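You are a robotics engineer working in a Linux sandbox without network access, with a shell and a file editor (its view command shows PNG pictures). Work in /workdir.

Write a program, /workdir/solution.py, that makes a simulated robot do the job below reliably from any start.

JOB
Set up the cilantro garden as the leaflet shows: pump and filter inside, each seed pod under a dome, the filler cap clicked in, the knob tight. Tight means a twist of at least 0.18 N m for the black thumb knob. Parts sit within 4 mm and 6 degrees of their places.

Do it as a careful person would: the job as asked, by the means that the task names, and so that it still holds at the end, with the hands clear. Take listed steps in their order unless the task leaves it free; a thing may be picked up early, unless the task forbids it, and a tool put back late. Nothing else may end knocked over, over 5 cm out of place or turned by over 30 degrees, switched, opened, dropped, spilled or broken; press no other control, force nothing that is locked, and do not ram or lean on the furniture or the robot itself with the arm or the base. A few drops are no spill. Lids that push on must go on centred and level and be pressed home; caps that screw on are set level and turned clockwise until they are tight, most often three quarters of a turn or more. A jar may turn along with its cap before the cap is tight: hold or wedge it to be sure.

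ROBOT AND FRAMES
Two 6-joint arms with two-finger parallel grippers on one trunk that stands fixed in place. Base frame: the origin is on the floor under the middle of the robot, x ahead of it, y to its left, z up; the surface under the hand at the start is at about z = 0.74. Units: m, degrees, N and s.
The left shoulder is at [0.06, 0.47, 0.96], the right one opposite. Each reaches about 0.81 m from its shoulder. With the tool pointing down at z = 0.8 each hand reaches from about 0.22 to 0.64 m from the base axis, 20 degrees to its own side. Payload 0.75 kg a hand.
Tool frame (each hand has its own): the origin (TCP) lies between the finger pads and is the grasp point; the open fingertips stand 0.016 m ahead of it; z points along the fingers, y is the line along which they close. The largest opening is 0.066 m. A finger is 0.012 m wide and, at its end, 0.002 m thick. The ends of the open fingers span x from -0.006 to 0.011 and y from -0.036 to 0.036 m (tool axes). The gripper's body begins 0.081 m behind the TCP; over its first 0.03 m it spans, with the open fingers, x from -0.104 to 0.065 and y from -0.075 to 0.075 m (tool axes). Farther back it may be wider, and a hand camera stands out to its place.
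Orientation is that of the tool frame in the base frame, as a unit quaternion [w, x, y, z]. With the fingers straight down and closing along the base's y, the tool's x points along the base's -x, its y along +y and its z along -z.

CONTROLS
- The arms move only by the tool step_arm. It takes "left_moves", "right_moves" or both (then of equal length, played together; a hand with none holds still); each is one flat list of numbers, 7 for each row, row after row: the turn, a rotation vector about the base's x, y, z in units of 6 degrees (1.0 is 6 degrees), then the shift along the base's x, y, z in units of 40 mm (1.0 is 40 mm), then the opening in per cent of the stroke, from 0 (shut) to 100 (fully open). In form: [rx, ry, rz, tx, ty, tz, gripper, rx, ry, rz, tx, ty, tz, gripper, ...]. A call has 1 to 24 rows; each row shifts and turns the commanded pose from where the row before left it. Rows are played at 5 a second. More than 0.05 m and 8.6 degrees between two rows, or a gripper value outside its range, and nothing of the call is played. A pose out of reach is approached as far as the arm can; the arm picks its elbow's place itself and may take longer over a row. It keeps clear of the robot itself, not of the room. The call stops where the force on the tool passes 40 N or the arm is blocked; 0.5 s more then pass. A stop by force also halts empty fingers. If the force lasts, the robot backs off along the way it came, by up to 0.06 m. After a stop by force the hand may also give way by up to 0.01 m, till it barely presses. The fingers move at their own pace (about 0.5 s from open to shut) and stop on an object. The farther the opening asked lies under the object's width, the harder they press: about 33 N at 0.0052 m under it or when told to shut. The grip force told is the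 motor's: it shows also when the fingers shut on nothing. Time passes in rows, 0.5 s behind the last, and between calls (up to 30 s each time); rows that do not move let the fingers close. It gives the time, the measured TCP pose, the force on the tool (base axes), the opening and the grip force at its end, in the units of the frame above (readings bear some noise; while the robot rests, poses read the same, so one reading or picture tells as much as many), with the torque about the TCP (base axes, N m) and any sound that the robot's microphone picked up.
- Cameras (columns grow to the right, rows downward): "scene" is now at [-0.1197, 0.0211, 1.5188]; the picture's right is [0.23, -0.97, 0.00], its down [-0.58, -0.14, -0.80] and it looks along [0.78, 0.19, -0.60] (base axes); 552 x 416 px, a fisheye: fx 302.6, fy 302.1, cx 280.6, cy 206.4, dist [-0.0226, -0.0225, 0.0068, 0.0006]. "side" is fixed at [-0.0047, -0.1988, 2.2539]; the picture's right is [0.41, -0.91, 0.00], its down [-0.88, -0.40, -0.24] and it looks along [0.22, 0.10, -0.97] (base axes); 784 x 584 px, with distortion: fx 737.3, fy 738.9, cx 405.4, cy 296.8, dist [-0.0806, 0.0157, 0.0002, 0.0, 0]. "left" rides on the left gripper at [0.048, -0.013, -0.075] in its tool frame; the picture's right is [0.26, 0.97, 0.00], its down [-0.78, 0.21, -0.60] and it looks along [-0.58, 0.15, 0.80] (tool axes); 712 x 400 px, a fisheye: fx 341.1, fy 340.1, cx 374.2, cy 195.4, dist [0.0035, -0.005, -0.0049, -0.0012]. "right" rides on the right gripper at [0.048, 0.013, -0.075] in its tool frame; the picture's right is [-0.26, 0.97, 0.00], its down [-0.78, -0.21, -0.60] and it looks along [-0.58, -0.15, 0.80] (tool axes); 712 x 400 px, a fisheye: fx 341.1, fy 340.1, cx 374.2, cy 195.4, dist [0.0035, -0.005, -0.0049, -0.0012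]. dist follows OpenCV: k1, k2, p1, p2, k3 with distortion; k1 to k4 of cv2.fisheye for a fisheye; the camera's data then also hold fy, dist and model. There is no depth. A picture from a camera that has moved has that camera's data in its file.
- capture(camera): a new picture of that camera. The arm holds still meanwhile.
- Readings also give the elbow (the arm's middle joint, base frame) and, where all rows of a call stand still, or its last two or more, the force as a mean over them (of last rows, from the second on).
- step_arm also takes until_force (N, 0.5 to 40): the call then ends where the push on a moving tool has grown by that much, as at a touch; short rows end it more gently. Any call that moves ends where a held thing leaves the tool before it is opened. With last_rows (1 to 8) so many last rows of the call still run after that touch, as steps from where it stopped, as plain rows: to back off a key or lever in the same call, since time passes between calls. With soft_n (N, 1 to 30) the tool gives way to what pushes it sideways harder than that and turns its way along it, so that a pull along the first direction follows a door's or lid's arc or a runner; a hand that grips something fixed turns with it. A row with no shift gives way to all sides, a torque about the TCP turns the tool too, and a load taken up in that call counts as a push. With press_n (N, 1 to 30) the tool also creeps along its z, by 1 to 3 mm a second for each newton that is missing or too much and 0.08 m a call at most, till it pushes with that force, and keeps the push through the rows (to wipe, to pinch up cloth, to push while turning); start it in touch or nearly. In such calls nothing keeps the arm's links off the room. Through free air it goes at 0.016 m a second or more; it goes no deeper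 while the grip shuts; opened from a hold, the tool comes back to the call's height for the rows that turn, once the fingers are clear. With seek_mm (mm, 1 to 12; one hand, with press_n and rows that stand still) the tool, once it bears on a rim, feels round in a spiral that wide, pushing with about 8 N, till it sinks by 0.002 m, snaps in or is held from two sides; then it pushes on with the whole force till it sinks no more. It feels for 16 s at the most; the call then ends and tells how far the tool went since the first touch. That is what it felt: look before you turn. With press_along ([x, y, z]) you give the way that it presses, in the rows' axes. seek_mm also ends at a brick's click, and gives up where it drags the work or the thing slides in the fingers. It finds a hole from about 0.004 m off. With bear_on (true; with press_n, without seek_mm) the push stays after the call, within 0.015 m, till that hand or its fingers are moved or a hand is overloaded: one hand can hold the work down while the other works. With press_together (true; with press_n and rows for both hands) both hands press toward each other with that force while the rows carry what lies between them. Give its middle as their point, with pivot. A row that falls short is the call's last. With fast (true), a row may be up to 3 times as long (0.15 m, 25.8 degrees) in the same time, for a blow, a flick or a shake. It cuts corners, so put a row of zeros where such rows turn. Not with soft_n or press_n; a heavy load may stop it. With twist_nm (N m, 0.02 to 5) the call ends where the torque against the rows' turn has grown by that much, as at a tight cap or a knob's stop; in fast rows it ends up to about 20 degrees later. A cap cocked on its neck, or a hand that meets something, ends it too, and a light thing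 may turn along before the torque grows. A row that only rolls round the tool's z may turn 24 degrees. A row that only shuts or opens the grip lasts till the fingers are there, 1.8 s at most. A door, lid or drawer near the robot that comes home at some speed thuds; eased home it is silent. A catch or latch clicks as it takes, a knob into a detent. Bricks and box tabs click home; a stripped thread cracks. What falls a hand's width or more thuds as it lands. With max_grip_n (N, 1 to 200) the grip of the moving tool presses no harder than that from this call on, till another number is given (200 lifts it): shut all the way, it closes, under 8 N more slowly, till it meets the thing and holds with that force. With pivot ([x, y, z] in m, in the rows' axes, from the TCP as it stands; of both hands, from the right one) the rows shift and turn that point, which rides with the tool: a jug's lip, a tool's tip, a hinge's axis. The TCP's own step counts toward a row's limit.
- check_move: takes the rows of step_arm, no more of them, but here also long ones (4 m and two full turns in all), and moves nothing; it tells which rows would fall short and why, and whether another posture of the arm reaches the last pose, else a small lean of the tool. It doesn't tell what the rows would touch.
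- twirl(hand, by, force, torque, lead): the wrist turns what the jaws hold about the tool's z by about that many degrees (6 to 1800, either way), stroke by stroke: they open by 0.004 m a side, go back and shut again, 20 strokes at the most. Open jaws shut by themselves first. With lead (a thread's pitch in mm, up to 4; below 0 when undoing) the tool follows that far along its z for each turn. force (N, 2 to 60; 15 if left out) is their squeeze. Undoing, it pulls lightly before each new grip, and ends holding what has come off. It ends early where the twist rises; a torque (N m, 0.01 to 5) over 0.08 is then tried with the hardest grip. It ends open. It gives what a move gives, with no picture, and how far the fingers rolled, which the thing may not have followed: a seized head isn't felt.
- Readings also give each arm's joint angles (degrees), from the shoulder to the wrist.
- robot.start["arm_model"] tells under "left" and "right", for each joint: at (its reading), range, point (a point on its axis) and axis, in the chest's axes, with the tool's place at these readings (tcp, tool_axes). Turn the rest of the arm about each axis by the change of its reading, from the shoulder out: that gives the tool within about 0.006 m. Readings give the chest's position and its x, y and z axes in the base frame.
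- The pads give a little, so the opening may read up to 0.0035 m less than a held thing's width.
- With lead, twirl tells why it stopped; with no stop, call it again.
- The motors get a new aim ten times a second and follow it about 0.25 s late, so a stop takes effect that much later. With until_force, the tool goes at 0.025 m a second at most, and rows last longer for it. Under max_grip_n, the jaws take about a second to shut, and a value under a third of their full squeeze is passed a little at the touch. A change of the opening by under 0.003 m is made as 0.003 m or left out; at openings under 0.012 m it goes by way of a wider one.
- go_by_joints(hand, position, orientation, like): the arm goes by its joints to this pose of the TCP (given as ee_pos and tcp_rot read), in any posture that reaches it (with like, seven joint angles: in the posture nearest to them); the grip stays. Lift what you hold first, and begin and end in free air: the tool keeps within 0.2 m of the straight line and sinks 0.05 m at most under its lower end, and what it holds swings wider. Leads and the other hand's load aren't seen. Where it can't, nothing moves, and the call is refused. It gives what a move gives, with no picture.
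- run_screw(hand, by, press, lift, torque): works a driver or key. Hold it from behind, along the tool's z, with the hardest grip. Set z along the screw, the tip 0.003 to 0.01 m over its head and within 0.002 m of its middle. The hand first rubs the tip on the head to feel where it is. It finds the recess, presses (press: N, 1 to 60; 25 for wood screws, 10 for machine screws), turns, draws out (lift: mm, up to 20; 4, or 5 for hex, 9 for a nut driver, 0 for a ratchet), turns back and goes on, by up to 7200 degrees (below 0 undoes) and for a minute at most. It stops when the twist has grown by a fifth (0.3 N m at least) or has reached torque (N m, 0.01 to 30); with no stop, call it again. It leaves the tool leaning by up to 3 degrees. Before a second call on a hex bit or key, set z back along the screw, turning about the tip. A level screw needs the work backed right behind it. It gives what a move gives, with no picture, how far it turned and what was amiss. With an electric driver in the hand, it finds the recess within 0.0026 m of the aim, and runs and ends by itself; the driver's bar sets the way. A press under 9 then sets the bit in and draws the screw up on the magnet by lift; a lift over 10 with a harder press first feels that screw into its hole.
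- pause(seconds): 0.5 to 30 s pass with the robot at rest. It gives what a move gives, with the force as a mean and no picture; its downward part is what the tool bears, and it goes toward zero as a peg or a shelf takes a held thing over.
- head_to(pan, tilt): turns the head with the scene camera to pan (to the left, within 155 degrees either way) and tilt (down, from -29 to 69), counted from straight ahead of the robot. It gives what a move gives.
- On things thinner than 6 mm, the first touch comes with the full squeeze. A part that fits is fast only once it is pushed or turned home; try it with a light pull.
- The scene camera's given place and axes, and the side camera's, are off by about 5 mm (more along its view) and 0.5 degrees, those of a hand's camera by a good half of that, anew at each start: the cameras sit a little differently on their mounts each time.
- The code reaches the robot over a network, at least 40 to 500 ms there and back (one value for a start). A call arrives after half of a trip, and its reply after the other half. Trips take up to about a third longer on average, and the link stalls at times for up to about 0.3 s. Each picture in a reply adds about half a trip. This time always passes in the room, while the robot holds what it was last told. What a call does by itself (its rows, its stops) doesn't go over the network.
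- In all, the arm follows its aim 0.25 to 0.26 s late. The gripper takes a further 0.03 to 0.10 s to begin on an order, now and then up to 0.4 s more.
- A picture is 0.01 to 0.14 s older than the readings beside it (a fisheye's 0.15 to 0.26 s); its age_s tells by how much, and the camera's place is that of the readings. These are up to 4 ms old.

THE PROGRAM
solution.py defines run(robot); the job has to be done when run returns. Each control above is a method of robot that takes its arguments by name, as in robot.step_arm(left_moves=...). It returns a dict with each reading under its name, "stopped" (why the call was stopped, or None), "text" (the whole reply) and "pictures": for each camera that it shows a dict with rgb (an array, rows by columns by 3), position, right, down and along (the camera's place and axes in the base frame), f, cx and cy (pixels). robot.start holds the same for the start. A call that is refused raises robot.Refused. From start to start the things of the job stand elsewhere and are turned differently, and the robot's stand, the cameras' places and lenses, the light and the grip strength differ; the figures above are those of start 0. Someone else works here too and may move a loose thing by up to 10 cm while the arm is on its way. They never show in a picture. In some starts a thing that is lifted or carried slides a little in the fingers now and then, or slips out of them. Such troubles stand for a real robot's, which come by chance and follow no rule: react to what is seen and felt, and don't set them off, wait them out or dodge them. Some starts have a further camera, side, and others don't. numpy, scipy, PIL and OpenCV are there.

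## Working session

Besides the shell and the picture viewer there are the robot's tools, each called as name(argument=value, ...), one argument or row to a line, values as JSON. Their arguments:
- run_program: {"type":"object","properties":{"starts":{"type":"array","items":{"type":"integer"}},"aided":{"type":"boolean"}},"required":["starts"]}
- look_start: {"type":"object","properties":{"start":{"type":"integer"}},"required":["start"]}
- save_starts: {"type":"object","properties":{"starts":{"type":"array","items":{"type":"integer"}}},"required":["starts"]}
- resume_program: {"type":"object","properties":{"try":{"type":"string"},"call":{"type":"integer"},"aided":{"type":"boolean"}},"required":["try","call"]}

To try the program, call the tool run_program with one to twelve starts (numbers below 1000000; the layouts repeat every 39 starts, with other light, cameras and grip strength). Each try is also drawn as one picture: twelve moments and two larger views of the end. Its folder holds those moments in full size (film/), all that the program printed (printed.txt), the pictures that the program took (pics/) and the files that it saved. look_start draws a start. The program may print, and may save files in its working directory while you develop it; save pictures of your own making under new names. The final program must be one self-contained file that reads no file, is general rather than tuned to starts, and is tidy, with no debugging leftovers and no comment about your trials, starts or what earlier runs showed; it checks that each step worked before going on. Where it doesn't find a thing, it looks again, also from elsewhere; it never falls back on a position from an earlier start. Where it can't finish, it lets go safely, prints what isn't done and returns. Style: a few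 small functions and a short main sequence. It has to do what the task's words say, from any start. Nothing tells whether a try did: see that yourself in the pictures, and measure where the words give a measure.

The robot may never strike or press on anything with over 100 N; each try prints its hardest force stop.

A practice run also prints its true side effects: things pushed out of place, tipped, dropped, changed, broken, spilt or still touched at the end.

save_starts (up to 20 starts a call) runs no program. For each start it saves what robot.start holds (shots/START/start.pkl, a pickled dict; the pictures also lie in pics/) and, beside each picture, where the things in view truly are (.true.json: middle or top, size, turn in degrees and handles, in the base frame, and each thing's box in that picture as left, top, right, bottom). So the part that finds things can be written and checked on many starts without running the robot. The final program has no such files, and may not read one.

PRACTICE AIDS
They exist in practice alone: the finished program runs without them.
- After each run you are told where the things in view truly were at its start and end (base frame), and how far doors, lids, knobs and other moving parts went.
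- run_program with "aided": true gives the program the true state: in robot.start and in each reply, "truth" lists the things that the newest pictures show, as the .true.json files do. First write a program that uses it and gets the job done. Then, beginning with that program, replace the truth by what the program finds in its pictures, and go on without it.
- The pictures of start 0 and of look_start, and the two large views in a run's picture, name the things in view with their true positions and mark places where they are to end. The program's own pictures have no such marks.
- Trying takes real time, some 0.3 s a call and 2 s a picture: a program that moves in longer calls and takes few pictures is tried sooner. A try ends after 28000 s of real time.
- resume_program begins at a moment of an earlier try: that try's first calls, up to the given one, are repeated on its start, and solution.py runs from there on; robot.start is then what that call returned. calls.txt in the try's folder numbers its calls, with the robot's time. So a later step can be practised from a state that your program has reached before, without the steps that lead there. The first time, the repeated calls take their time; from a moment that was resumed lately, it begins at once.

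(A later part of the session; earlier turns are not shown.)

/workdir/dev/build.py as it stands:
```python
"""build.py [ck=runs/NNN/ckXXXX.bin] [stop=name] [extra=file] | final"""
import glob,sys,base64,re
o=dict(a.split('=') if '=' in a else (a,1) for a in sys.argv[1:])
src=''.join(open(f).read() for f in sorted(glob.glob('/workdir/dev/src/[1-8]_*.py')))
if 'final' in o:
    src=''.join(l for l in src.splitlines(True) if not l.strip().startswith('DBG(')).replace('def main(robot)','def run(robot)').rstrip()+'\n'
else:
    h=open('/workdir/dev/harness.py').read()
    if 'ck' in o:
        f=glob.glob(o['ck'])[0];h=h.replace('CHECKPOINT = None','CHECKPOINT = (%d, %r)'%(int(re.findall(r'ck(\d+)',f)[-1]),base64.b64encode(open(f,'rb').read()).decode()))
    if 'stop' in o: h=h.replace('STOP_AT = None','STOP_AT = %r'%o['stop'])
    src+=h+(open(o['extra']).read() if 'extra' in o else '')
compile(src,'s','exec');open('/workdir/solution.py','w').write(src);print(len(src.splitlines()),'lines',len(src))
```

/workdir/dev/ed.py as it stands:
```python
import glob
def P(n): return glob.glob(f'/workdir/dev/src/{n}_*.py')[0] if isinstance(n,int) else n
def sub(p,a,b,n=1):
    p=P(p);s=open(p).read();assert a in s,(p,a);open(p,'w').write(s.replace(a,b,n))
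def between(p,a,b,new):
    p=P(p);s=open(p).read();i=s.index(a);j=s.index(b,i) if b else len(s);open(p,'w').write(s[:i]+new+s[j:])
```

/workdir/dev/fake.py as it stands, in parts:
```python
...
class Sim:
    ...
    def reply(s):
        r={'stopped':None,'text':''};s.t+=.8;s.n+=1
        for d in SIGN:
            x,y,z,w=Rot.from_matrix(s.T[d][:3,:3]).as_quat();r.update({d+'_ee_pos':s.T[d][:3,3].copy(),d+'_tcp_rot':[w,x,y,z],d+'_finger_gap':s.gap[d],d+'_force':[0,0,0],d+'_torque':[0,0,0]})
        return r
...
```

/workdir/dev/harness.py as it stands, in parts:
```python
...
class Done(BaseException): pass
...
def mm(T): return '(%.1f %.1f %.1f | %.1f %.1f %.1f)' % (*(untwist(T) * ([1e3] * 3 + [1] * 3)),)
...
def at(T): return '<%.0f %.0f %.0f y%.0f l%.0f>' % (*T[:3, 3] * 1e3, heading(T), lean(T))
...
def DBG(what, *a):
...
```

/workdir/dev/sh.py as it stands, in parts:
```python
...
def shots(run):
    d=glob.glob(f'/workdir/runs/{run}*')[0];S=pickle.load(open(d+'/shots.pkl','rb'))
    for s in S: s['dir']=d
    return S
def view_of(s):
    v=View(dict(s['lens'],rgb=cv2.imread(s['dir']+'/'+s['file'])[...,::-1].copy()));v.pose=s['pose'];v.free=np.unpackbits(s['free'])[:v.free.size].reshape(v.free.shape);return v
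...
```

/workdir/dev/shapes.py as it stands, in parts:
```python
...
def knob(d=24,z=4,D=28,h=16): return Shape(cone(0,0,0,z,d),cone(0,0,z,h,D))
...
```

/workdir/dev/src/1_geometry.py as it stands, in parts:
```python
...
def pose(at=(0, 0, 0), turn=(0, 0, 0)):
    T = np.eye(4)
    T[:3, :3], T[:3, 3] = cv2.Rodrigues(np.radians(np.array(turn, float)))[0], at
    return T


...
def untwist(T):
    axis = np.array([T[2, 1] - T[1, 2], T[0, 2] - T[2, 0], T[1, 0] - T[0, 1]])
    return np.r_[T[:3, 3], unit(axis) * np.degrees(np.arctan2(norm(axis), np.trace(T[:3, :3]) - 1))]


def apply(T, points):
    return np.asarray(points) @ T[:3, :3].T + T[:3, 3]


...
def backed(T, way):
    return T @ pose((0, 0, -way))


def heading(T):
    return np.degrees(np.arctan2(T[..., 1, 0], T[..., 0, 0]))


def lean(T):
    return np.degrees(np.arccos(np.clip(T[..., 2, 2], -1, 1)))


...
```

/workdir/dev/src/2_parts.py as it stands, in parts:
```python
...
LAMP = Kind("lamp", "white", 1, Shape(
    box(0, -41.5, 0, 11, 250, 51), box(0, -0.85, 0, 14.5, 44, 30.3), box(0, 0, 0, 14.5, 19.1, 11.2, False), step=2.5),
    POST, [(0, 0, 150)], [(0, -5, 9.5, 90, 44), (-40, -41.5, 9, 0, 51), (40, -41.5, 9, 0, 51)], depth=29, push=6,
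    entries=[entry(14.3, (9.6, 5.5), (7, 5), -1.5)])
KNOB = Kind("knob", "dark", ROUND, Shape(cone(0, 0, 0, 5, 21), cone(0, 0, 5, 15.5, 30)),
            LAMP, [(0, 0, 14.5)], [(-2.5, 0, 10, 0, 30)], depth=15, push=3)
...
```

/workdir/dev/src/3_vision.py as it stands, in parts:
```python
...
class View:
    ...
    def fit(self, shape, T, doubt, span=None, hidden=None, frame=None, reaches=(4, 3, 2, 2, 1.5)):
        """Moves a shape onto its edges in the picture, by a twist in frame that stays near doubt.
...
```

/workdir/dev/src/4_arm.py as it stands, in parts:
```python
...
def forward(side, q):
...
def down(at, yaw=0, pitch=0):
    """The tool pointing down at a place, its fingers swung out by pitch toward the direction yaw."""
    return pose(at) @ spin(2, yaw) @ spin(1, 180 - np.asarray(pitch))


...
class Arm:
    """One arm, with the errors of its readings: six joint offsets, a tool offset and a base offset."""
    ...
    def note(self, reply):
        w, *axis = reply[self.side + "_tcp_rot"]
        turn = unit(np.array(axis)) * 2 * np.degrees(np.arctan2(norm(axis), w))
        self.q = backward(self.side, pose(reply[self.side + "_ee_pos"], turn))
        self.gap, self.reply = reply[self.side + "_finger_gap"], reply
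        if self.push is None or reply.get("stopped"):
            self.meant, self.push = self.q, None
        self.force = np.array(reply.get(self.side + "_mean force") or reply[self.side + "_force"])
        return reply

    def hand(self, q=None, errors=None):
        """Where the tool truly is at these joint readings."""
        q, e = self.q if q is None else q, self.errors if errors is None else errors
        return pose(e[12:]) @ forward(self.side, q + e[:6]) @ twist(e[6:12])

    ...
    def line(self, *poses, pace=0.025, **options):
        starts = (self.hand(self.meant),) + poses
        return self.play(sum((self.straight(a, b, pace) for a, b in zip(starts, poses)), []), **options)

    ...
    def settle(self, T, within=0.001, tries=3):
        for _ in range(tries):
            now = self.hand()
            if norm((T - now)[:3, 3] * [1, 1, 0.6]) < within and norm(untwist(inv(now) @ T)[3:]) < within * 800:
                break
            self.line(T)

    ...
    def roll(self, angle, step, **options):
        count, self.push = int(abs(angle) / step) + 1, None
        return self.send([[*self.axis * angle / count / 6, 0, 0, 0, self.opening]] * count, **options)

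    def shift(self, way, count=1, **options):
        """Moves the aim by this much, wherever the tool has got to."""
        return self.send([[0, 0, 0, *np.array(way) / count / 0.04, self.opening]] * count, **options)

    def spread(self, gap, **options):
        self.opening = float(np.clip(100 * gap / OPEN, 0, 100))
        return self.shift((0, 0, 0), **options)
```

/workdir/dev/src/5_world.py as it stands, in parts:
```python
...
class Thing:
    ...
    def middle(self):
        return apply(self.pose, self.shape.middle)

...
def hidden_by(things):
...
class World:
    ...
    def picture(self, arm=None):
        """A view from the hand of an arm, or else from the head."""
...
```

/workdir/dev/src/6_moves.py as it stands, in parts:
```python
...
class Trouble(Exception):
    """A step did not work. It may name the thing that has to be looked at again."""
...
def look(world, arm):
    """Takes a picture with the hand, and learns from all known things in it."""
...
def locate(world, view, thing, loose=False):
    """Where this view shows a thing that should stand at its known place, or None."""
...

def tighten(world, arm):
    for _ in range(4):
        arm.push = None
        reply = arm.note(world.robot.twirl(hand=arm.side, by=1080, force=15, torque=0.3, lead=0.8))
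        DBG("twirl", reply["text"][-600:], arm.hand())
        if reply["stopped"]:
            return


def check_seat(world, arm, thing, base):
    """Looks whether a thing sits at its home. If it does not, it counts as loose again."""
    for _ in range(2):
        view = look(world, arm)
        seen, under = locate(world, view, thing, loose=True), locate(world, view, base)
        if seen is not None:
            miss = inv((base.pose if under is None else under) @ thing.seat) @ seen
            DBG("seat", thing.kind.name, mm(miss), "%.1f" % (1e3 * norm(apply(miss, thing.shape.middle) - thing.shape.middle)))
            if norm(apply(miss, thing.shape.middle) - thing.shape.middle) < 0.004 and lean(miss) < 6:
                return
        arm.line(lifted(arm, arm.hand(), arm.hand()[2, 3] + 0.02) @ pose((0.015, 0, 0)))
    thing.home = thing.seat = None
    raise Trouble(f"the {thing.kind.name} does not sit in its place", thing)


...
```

View /workdir/tmp/m.png

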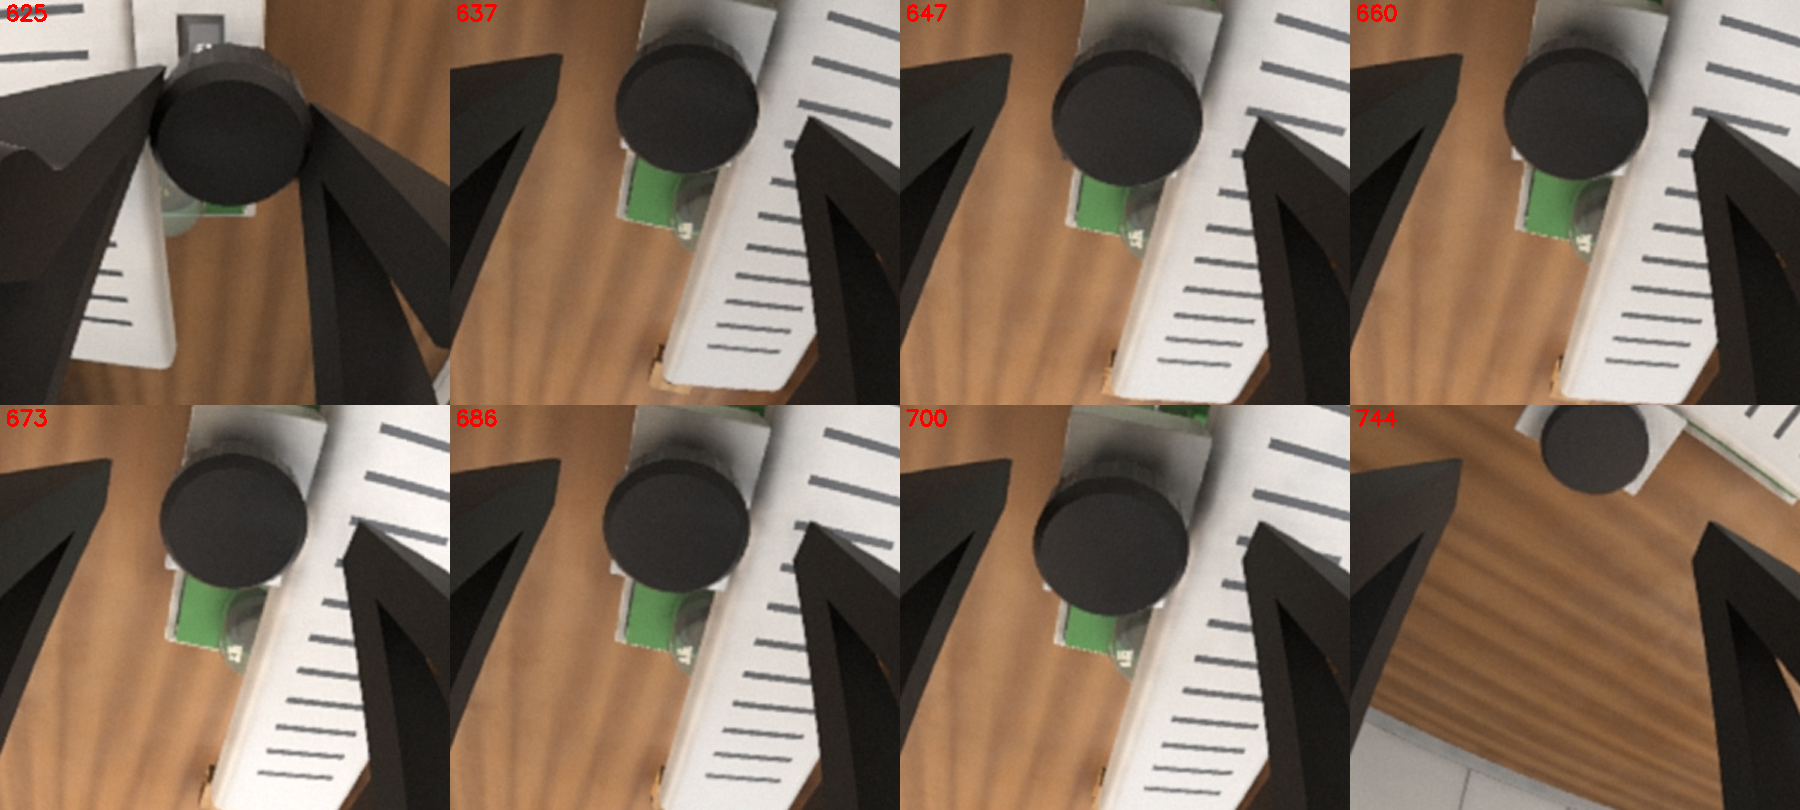

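View /workdir/runs/028_start9/film.png

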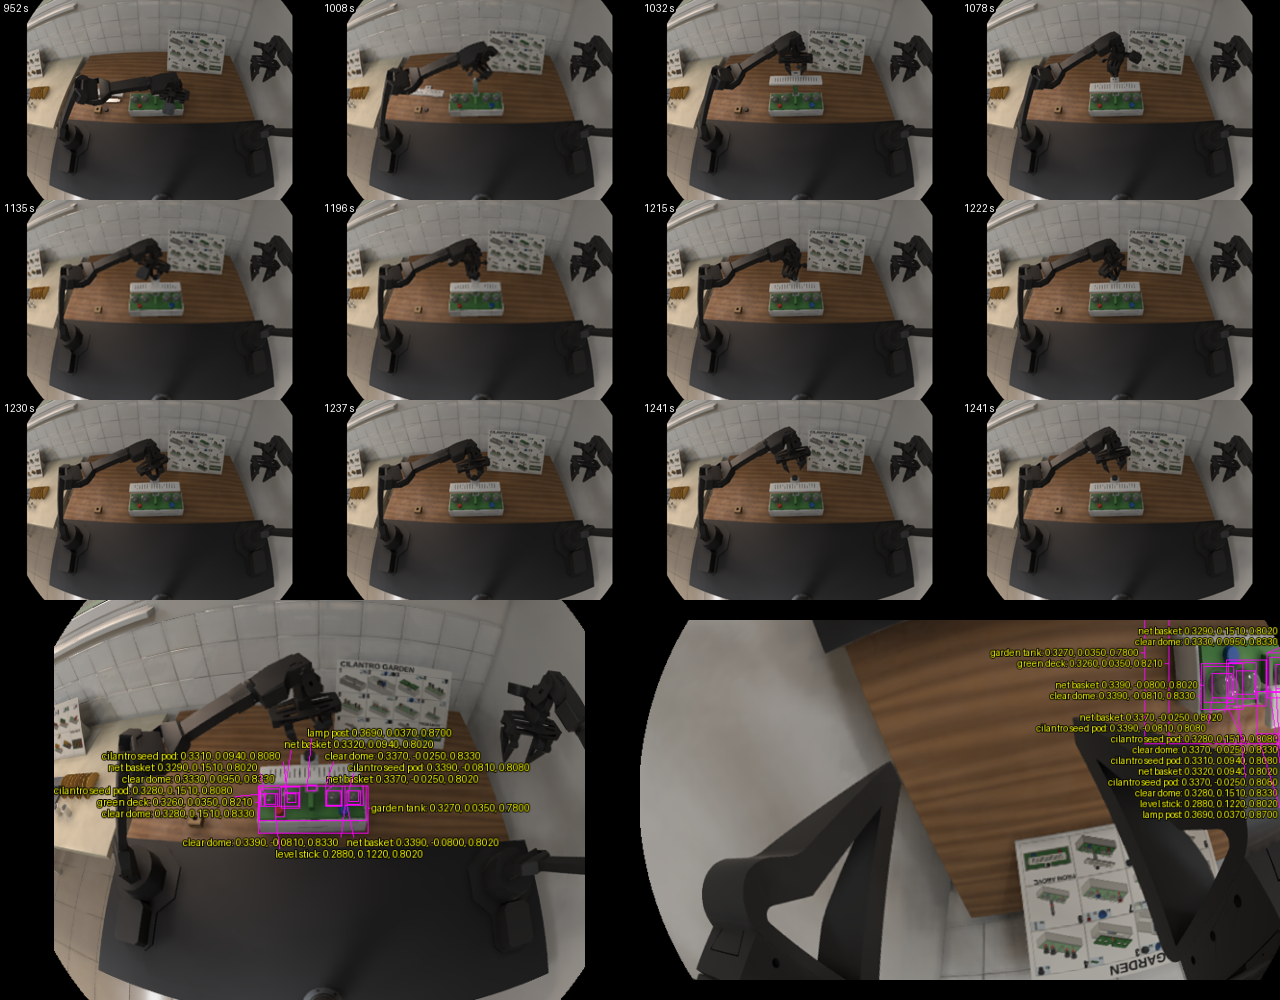

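```bash
cd /workdir/dev; . ~/.env; cat lib.py | head -60; cat > t6.py <<'E'
from sh import *
S=shots('028_start9')
for n in (637,647,660,673,686,700):
    s=[s for s in S if s['n']==n][-1];v=view_of(s);K=s['items'][0][1]
    L=[T for k,T in s['things'] if k=='lamp'][0]
    kn=Thing(KNOB,K)
    K2,a,_=v.fit(KNOB.shape,K,[.004,.004,.004,4,4,1],None,None,pose(kn.middle()))
    kn.pose=K2
    L0=pose((K2@pose((0,0,-.017))-L)[:3,3]*[1,1,0])@L
    L2,b,_=v.fit(LAMP.shape,L0,[.004,.004,.004,4,4,4],[.004,.004,.003,0,0,0],hidden_by([kn]),pose(L0[:3,3]))
    print(n,'%.2f %.2f'%(a,b),mm(inv(L2)@K2),at(K2),at(L2), 'top z %.1f'%(apply(inv(L2)@K2,(0,0,.0155))[2]*1e3))
E
python t6.py
```

```text
import glob,pickle,sys,time
def DBG(*a): pass
exec(''.join(open(f).read() for f in sorted(glob.glob('/workdir/dev/src/[1-8]_*.py'))))
from plot import grid as sheet, panel
np.set_printoptions(precision=4, suppress=True, linewidth=170)
def bright(im,g=.75,top=230): return np.clip(255*(im/top)**g,0,255).astype(np.uint8)
def draw(view,items,scale=2,crop=None,hidden=None):
    im=cv2.resize(bright(view.rgb),None,fx=scale,fy=scale,interpolation=cv2.INTER_CUBIC);pts=[]
    for k,(shape,T) in enumerate(items):
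        P,D=view.edges(shape,T,hidden);uv=(view.project(P)+.5)*scale-.5;pts.append(uv)
        for u in uv: cv2.circle(im,tuple(np.round(u*16).astype(int)),12,[(255,0,255),(0,255,255),(255,255,0),(0,255,0)][k%4],-1,cv2.LINE_AA,4)
    if crop:
        c=np.vstack(pts);c=(c.min(0)+c.max(0))/2 if len(c) else np.array([356,200])*scale
        im=cv2.getRectSubPix(im,crop,tuple(float(v) for v in np.round(c)))
    return im
def label(im,t): cv2.putText(im,str(t),(4,14),0,.45,(255,255,255),3);cv2.putText(im,str(t),(4,14),0,.45,(200,0,0),1);return im
def show(ims,n): sheet(ims,n,'/workdir/tmp/m.png')
NAMES={'garden tank':'tank','green deck':'deck','water pump':'pump','blue filter':'filter','net basket':'basket','cilantro seed pod':'pod','clear dome':'dome'}
def truths(l): return [(NAMES[t['name']],pose([*t['centre'][:2],t['foot_top_z'][0]],[0,0,t['yaw']])) for t in l['truth']]
class Fake:
    def __init__(s,start): s.start=start
BY={k.name:k for ks in KINDS for k in ks}
def surveyed(st):
    Vs,Ts,wood=pickle.load(open(f'/workdir/tmp/sv_{st}.pkl','rb'));V=[]
    for lens,T,free in Vs: v=View(lens);v.pose=T;v.free=free;V.append(v)
    return V,[Thing(BY[n],T) for n,T in Ts],wood
class FakeRobot:
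    start=pickle.load(open('/workdir/shots/0/start.pkl','rb'))
def offline(st):
    V,T,maps=surveyed(st);w=World(FakeRobot);w.things=T;w.wood,w.room,w.table=maps;w.bare=w.wood>0;return w,V

def spied(run):
    import ast
    L=open(glob.glob(f'/workdir/runs/{run}*/spy.txt')[0]).read().split('\n');out={}
    for a,b in zip(L[::2],L[1::2]):
        d={'head':a,'text':b}
        for part in b.strip().split(' | '):
            k,_,v=part.partition(': ')
            try: d[k]=ast.literal_eval(v)
            except Exception: pass
        out[int(a.split()[0])]=d
    return out
def q_of(r,side):
    w,*ax=r[side+'_tcp_rot'];return backward(side,pose(r[side+'_ee_pos'],unit(np.array(ax))*2*np.degrees(np.arctan2(norm(ax),w))))
def jac(side,q):
    T=forward(side,q);out=[]
    for d in np.eye(6)*1e-3:
        U=forward(side,q+d);out.append(np.r_[(U-T)[:3,3],np.radians(untwist(U@inv(T))[3:])]/np.radians(1e-3))
    return np.array(out).T
def ck(run,n):
    import zlib,io
    d={'robot':FakeRobot}
    for k in [k for ks in KINDS+[(PLATE,)] for k in ks]:
        d['k'+k.name],d['s'+k.name]=k,k.shape
        for i,h in enumerate(k.homes): d['h%d'%i+k.name]=h
    for nm,c in globals().items():
        if isinstance(c,type): d['c'+nm]=c
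    u=pickle.Unpickler(io.BytesIO(zlib.decompress(open(glob.glob(f'/workdir/runs/{run}*/ck{n:04d}.bin')[0],'rb').read())));u.persistent_load=d.get;return u.load()Traceback (most recent call last):
  File "/workdir/dev/t6.py", line 11, in <module>
    print(n,'%.2f %.2f'%(a,b),mm(inv(L2)@K2),at(K2),at(L2), 'top z %.1f'%(apply(inv(L2)@K2,(0,0,.0155))[2]*1e3))
                              ^^
NameError: name 'mm' is not defined
```

```bash
cd /workdir/dev; . ~/.env; cat >> lib.py <<'E'

def mm(T): return '(%.1f %.1f %.1f | %.1f %.1f %.1f)' % (*(untwist(T) * ([1e3] * 3 + [1] * 3)),)
def diff(A, B): return '[%.1f %.1f %.1f | %.1f %.1f %.1f]' % (*(A - B)[:3, 3] * 1e3, *untwist(A @ inv(B))[3:])
def at(T): return '<%.0f %.0f %.0f y%.0f l%.0f>' % (*T[:3, 3] * 1e3, heading(T), lean(T))
E
python t6.py
```

```text
637 0.82 0.65 (0.3 0.9 18.7 | -1.2 -0.4 -38.6) <371 38 951 y-126 l2> <371 38 932 y-88 l3> top z 34.2
647 0.84 0.68 (-0.5 1.2 16.4 | -3.0 1.3 28.0) <371 38 950 y-60 l1> <371 37 933 y-88 l4> top z 31.9
660 0.85 0.65 (0.1 0.8 17.9 | -0.4 0.9 94.7) <371 36 949 y7 l2> <371 36 931 y-88 l2> top z 33.4
673 0.86 0.63 (0.1 0.7 17.2 | -0.0 1.3 160.7) <371 36 948 y73 l1> <371 37 931 y-88 l2> top z 32.7
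686 0.81 0.78 (1.9 -1.7 24.6 | 4.1 9.1 -132.4) <371 36 948 y139 l2> <370 38 923 y-88 l6> top z 40.0
700 0.79 0.72 (-0.7 1.2 14.0 | -2.9 -3.7 -148.4) <371 39 948 y124 l2> <371 39 934 y-88 l5> top z 29.5
```

```bash
cd /workdir/dev; . ~/.env; python - <<'E'
from ed import *
between(6,'def tighten(world, arm):','def check_seat(','''def regrip(world, arm):
    """Opens the fingers, rolls the wrist back and takes the knob again."""
    knob, arm.load, arm.push = arm.load, None, None
    knob.pose = arm.hand() @ arm.held
    arm.spread(0.05)
    arm.line(backed(arm.hand(), 0.008))
    arm.roll(-145 - arm.q[5], 20)
    seen = locate(world, look(world, arm), knob, loose=True)
    if seen is None:
        raise Trouble("the knob is not on its stud", knob)
    T = down(apply(seen, (0, 0, 0.0205)), heading(arm.hand()) + 180)
    arm.line(T, pace=0.01)
    arm.settle(T, 0.0013)
    arm.spread(0)
    DBG("regrip", seen, diff(arm.hand(), T), "gap %.1f z %.1f" % (arm.gap * 1e3, seen[2, 3] * 1e3))
    arm.load, arm.held = knob, inv(arm.hand()) @ seen


def tighten(world, arm):
    pass


''')
sub(4,'''            self.meant, self.push = self.q, None
''','''            self.meant, self.push = self.q, None
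        if reply.get("stopped"):
            self.axis = forward(self.side, self.q)[:3, 2]
''')
E
cat > x.py <<'E'

Arm.axis=np.array([0,0,-1.])
def tighten(world, arm):
    H=arm.hand();total=0
    def st(tag): DBG(tag, ((arm.hand()-H)[:3,3]*1e3).round(1), 'gap %.1f'%(arm.gap*1e3), arm.force.round(0), 'tz %.2f'%(arm.reply[arm.side+'_torque']@arm.hand()[:3,2]), arm.q[3:].round(1), 'tot %.0f'%total, (arm.reply['stopped'] or '')[:30])
    def pic():
        world.picture();print('     ',[(t['centre'],t['yaw']) for t in SPY.truth if t['name'] in('garden tank','lamp post')])
    st('start')
    for k in range(26):
        if arm.q[5]>110: regrip(world,arm)
        a=arm.q[5];s=arm.roll(min(148,150-a),7,twist_nm=.15);total+=arm.q[5]-a;st('turn')
        if s: break
        if total>1500: pic()
    pic();regrip(world,arm)
    for k in range(30):
        a=arm.q[5];arm.roll(2,1.1);total+=arm.q[5]-a;st('fine')
        if k%3==2: pic()
        if abs(arm.reply[arm.side+'_torque'][2])>1.2: break
    arm.spread(.05);st('open');arm.shift((0,0,.05),3);pic()
    raise Done()
E
python build.py ck=../runs/019_start9/ck0554.bin extra=x.py
```

```text
1672 lines 494741
```

resume_program(
  try="019_start9",
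  call=554,
  aided=true,
)

```text
start 9: the program ran to its end; ended at 1252 s after 159 calls; force stops 0; side effects: none; picture: runs/029_start9/film.png
truly, at the start (base frame, m): garden tank middle [0.427, 0.03, 0.78], turned -90.0 degrees; water pump middle [0.633, 0.193, 0.762], turned -51.0 degrees; blue filter middle [0.228, 0.486, 0.759], turned 164.0 degrees; green deck middle [0.249, 0.027, 0.755], turned -95.0 degrees; net basket middle [0.453, -0.238, 0.762], turned -133.0 degrees; cilantro seed pod middle [0.388, -0.378, 0.764], turned -36.0 degrees; clear dome middle [0.569, -0.04, 0.759], turned -158.0 degrees; net basket middle [0.544, -0.423, 0.762], turned -66.0 degrees; cilantro seed pod middle [0.472, -0.161, 0.764], turned -2.0 degrees; clear dome middle [0.265, -0.349, 0.759], turned 147.0 degrees; net basket middle [0.49, -0.345, 0.762], turned -137.0 degrees; cilantro seed pod middle [0.55, -0.131, 0.764], turned 22.0 degrees; clear dome middle [0.373, -0.231, 0.759], turned -66.0 degrees; net basket middle [0.39, -0.505, 0.762], turned 77.0 degrees; cilantro seed pod middle [0.412, -0.154, 0.764], turned -168.0 degrees; clear dome middle [0.291, -0.223, 0.759], turned -69.0 degrees
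truly, at the end (base frame, m): garden tank middle [0.327, 0.035, 0.78], turned -88.0 degrees; green deck middle [0.326, 0.035, 0.821], turned -88.0 degrees; net basket middle [0.337, -0.025, 0.802], turned -101.0 degrees; cilantro seed pod middle [0.339, -0.081, 0.808], turned -4.0 degrees; clear dome middle [0.333, 0.095, 0.833], turned -140.0 degrees; net basket middle [0.329, 0.151, 0.802], turned 45.0 degrees; cilantro seed pod middle [0.328, 0.151, 0.808], turned -54.0 degrees; clear dome middle [0.337, -0.025, 0.833], turned 90.0 degrees; net basket middle [0.339, -0.08, 0.802], turned -103.0 degrees; cilantro seed pod middle [0.331, 0.094, 0.808], turned 55.0 degrees; clear dome middle [0.339, -0.081, 0.833], turned -51.0 degrees; net basket middle [0.332, 0.094, 0.802], turned -103.0 degrees; cilantro seed pod middle [0.337, -0.025, 0.808], turned -150.0 degrees; clear dome middle [0.328, 0.151, 0.833], turned -128.0 degrees; level stick middle [0.288, 0.122, 0.802], turned 99.0 degrees; lamp post middle [0.369, 0.037, 0.87], turned 92.0 degrees
```

```bash
cd /workdir/runs/029_start9; sed -n '/knob to home/,$p' log.txt | cut -c1-170
```

```text
 624  1079 over    knob to home (0.9 1.6 19.1 | 0.4 -0.2 -0.2) to aim (-0.2 1.1 0.2 | 0.4 -0.2 -0.2) gap 28.8 F [ 3.8 -5.6  1.6] 
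 625  1081 in      knob to home (1.6 -0.5 4.1 | -0.6 -0.7 0.6) to aim (1.6 -0.5 4.1 | -0.6 -0.7 0.6) gap 29.0 F [ 1.26 -1.74 12.73] 
 626  1082 start   [0. 0. 0.] gap 29.0 [ 3. -4.  2.] tz 0.06 [ 0.8 88.2 46.1] tot 0 
 627  1086 turn    [-1.2  0.4  0.4] gap 28.8 [-0. -1. -2.] tz -0.08 [  0.5  88.  149.4] tot 103 
 632  1093 locate  knob share 0.83 [0.3 0.8 -0.6 | 0.8 0.6 0.1]
 635  1097 regrip  <371 38 951 y-130 l2> [0.9 -0.9 2.1 | -0.1 -0.2 0.1] gap 27.2 z 951.0
 636  1102 turn    [3.1 1.6 6.4] gap 27.2 [-2.  3. -5.] tz -0.08 [-1.7 94.1  4.3] tot 251 
 637  1106 turn    [3.6 0.1 5.8] gap 27.2 [-1.  2. -4.] tz -0.06 [ -1.9  93.7 150. ] tot 397 
 642  1113 locate  knob share 0.44 [-0.9 -0.4 -1.4 | 0.6 -0.3 0.0]
 647  1118 regrip  <371 37 953 y-64 l3> [-0.2 -1.7 1.3 | -0.4 -0.1 -0.2] gap 28.5 z 953.5
 648  1123 turn    [ 0.9 -0.2  4.1] gap 28.5 [ 2. -2. -1.] tz -0.08 [-1.7 93.7  3.6] tot 545 
 649  1128 turn    [3.4 0.3 5.8] gap 28.5 [ 3. -3. -1.] tz -0.04 [ -1.9  93.8 149.8] tot 691 
 654  1134 locate  knob share 0.43 [-0.9 -0.7 1.6 | 0.0 0.1 0.0]
 656  1137 regrip  <370 39 957 y2 l3> [-0.4 0.9 0.4 | -0.0 -0.4 0.2] gap 28.3 z 957.2
 657  1143 turn    [2.6 3.1 6.1] gap 28.3 [ 0. -1. -1.] tz -0.06 [-1.4 92.5  2.7] tot 839 
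 658  1148 turn    [ 2.9  3.1 11.9] gap 28.0 [-4.  4. -6.] tz -0.05 [ -1.8  93.8 149.9] tot 986 
 663  1155 locate  knob share 0.31 [-2.9 -7.5 -0.4 | -0.1 -0.3 0.0]
Trouble: the knob is not on its stud
 665  1159 locate  deck share 0.49 [-2.1 0.0 -0.1 | -0.0 -0.0 0.2]
 674  1174 found   knob <203 676 740 y0 l0> 0.19
 674  1174 map     22 things
 674  1174 plan    knob <200 675 740 y0 l0> cost 1.7 ('left', '<201 675 761 y-150 l180>', 0.03)
 677  1179 locate  lamp share 0.64 [-3.1 1.7 -0.6 | -0.6 -2.6 0.1]
 681  1189 locate  knob share 0.13 [-5.4 2.7 0.0 | -0.0 -0.0 -0.0]
Trouble: the knob is not where it was
 683  1193 locate  deck share 0.51 [-2.2 0.3 -0.2 | -0.0 -0.0 0.4]
 692  1207 found   knob <575 51 740 y-0 l0> 0.41
 692  1207 map     22 things
 695  1216 locate  knob share 0.01 [0.2 -0.1 -0.0 | 0.0 -0.0 0.0]
Trouble: the knob is not where it was
 697  1222 locate  deck share 0.49 [1.1 -0.1 -0.1 | -0.0 -0.0 0.4]
 706  1236 found   knob <203 678 740 y0 l0> 0.15
 706  1236 map     22 things
 706  1236 plan    knob <201 675 740 y0 l0> cost 1.7 ('left', '<201 676 761 y-150 l180>', 0.03)
 706  1236 route   rise 0.00 bow 0.06 clear 0.023 beyond 0
 709  1242 locate  lamp share 0.68 [-3.3 2.0 -0.1 | -1.2 -2.9 0.3]
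 713  1251 locate  knob share 0.14 [-6.8 2.9 0.0 | -0.0 -0.0 -0.0]
Trouble: the knob is not where it was
Traceback (most recent call last):
  File "solution.py", line 1646, in run
    SPY.n, WORLD = CHECKPOINT[0], loads(base64.b64decode(CHECKPOINT[1])); finish(WORLD)
                                                                          ~~~~~~^^^^^^^
  File "solution.py", line 1544, in finish
    attempt(world, put_in, kind, home)
    ~~~~~~~^^^^^^^^^^^^^^^^^^^^^^^^^^^
  File "solution.py", line 1536, in attempt
    raise trouble
  File "solution.py", line 1532, in attempt
    return step(world, *arguments)
  File "solution.py", line 1552, in put_in
    install(world, kind, home)
    ~~~~~~~^^^^^^^^^^^^^^^^^^^
  File "solution.py", line 1308, in install
    pick(world, thing, *plan[1:])
    ~~~~^^^^^^^^^^^^^^^^^^^^^^^^^
  File "solution.py", line 1096, in pick
    raise Trouble(f"the {thing.kind.name} is not where it was", thing)
<run_path>.Trouble: the knob is not where it was

END call 713 clock 1251 real time 489 cpu 29
```

```bash
cd /workdir/dev; . ~/.env; python sh.py 029_start9 632 642 654 663 s=1.5 c=600x450 k=2; cd ../runs/029_start9; for n in 626 627 635 636 637 647 648; do sed -n "/^$n /,+1p" spy.txt | sed 's/| right_ee.*joint angles: \[[^]]*\]//' | cut -c1-420; done
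```

```text
626 1082.4 real 3.8 step_arm {'left_moves': 3}
    clock: 1082.4 | left_ee_pos: [0.3653, 0.0392, 0.9727] | left_tcp_rot: [0.018, 0.772, 0.635, 0.006] | left_force: [2.7, -4.0, 2.3] | left_torque: [0.15, 0.15, -0.05] | left_finger_gap: 0.029 | left_grip_force: 32.9 | left_joint angles: [55.0, 35.0, 0.0, 54.8, -0.9, 88.1, -46.2]  | left joints allow a turn about the tool's z of: [130.0, -220.0]
627 1086.4 real 11.1 step_arm {'left_moves': 15, 'twist_nm': 0.15}
    clock: 1086.4 | left_ee_pos: [0.3641, 0.04, 0.9731] | left_tcp_rot: [0.009, 0.977, -0.211, 0.016] | left_force: [-0.5, -1.0, -1.9] | left_torque: [-0.11, 0.14, 0.07] | left_finger_gap: 0.0288 | left_grip_force: 33.6 | left_joint angles: [54.9, 34.7, 0.0, 55.4, -0.5, 87.9, -149.4]  | left joints allow a turn about the tool's z of: [20.0, -320.0]
635 1096.6 real 2.0 step_arm {'left_moves': 1}
    clock: 1096.6 | left_ee_pos: [0.3671, 0.0387, 0.9751] | left_tcp_rot: [-0.015, -0.705, 0.709, 0.005] | left_force: [3.5, -4.9, -0.1] | left_mean force: [1.94, -3.28, -0.36] | left_torque: [0.01, -0.02, 0.03] | left_finger_gap: 0.0272 | left_grip_force: 33.0 | left_joint angles: [53.9, 37.8, 0.0, 49.5, 1.8, 93.0, 143.6]  | left joints allow a turn about the tool's z of: [310.0, -30.0]
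636 1101.6 real 16.8 step_arm {'left_moves': 22, 'twist_nm': 0.15}
    clock: 1101.6 | left_ee_pos: [0.3687, 0.0406, 0.9796] | left_tcp_rot: [-0.01, 0.485, 0.874, -0.012] | left_force: [-2.1, 3.0, -4.6] | left_torque: [0.09, -0.13, 0.08] | left_finger_gap: 0.0272 | left_grip_force: 32.5 | left_joint angles: [53.6, 37.8, 0.0, 48.7, 1.8, 94.0, -4.3]  | left joints allow a turn about the tool's z of: [170.0, -180.0]
637 1106.4 real 14.0 step_arm {'left_moves': 21, 'twist_nm': 0.15}
    clock: 1106.4 | left_ee_pos: [0.369, 0.0396, 0.979] | left_tcp_rot: [0.011, 0.978, -0.206, -0.012] | left_force: [-1.4, 2.2, -4.5] | left_torque: [-0.15, -0.14, 0.06] | left_finger_gap: 0.0272 | left_grip_force: 32.7 | left_joint angles: [53.6, 37.8, 0.0, 48.8, 1.9, 93.6, -150.1]  | left joints allow a turn about the tool's z of: [20.0, -320.0]
647 1118.0 real 1.9 step_arm {'left_moves': 1}
    clock: 1118.0 | left_ee_pos: [0.3669, 0.0368, 0.9769] | left_tcp_rot: [0.017, 0.709, -0.705, -0.004] | left_force: [4.4, -5.3, 0.3] | left_mean force: [4.5, -5.25, 1.04] | left_torque: [0.07, 0.01, 0.01] | left_finger_gap: 0.0285 | left_grip_force: 33.3 | left_joint angles: [53.9, 38.0, 0.0, 48.8, 2.1, 93.2, 144.3]  | left joints allow a turn about the tool's z of: [320.0, -30.0]
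648 1123.0 real 13.9 step_arm {'left_moves': 22, 'twist_nm': 0.15}
    clock: 1123.0 | left_ee_pos: [0.3665, 0.0388, 0.9773] | left_tcp_rot: [-0.01, 0.482, 0.876, -0.012] | left_force: [2.2, -2.3, -0.8] | left_torque: [0.21, -0.11, 0.08] | left_finger_gap: 0.0285 | left_grip_force: 33.2 | left_joint angles: [53.9, 37.8, 0.0, 49.1, 1.8, 93.6, -3.6]  | left joints allow a turn about the tool's z of: [170.0, -170.0]
```

View /workdir/tmp/m.png

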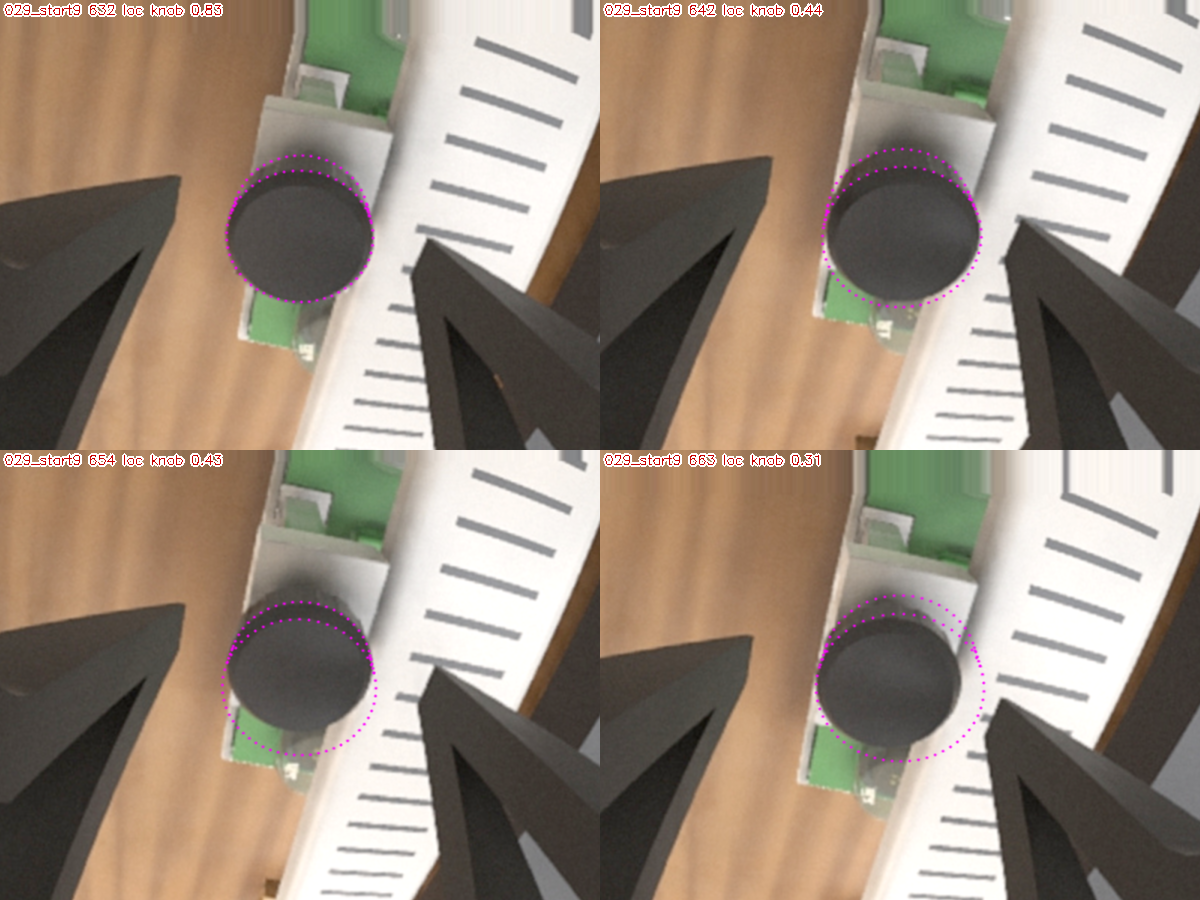

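```bash
cd /workdir/runs/029_start9; tail -n +1 calls.txt | sed -n '615,640p' | cut -c1-260; sed -n "/^61[5-9] /,+0p;/^62[0-4] /,+0p" spy.txt | cut -c1-300
```

```text
615 1066.6 s step_arm
616 1067.6 s step_arm
617 1068.8 s step_arm
618 1074.1 s step_arm
619 1074.9 s go_by_joints
620 1076.1 s pause
621 1076.2 s capture
622 1077.0 s capture
623 1078.1 s step_arm
624 1078.9 s step_arm
625 1081.2 s step_arm
626 1082.4 s step_arm
627 1086.4 s step_arm
628 1087.4 s step_arm
629 1088.2 s step_arm
630 1091.9 s step_arm
631 1093.0 s pause
632 1093.1 s capture
633 1094.7 s step_arm
634 1095.6 s step_arm
635 1096.6 s step_arm
636 1101.6 s step_arm
637 1106.4 s step_arm
638 1107.4 s step_arm
639 1108.2 s step_arm
640 1111.9 s step_arm
615 1066.6 real 1.2 step_arm {'left_moves': 1}
616 1067.6 real 1.7 step_arm {'left_moves': 1, 'max_grip_n': 200}
617 1068.8 real 1.5 step_arm {'left_moves': 3}
618 1074.1 real 5.7 step_arm {'left_moves': 19}
619 1074.9 real 1.3 go_by_joints {'hand': 'left', 'position': [0.37386035538400586, 0.0330574847925137, 1.0021764072298165], 'orientation': [0.006172153009337362, 0.776432541193385, 0.6299163700056153, -0.0178824020243055]}
620 1076.1 real 1.6 pause {'seconds': 0.5}
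621 1076.1 real 1.5 capture {'camera': 'left'}
622 1076.1 real 2.1 capture {'camera': 'scene'}
623 1078.1 real 1.2 step_arm {'left_moves': 1}
624 1078.9 real 0.9 step_arm {'left_moves': 1}
```

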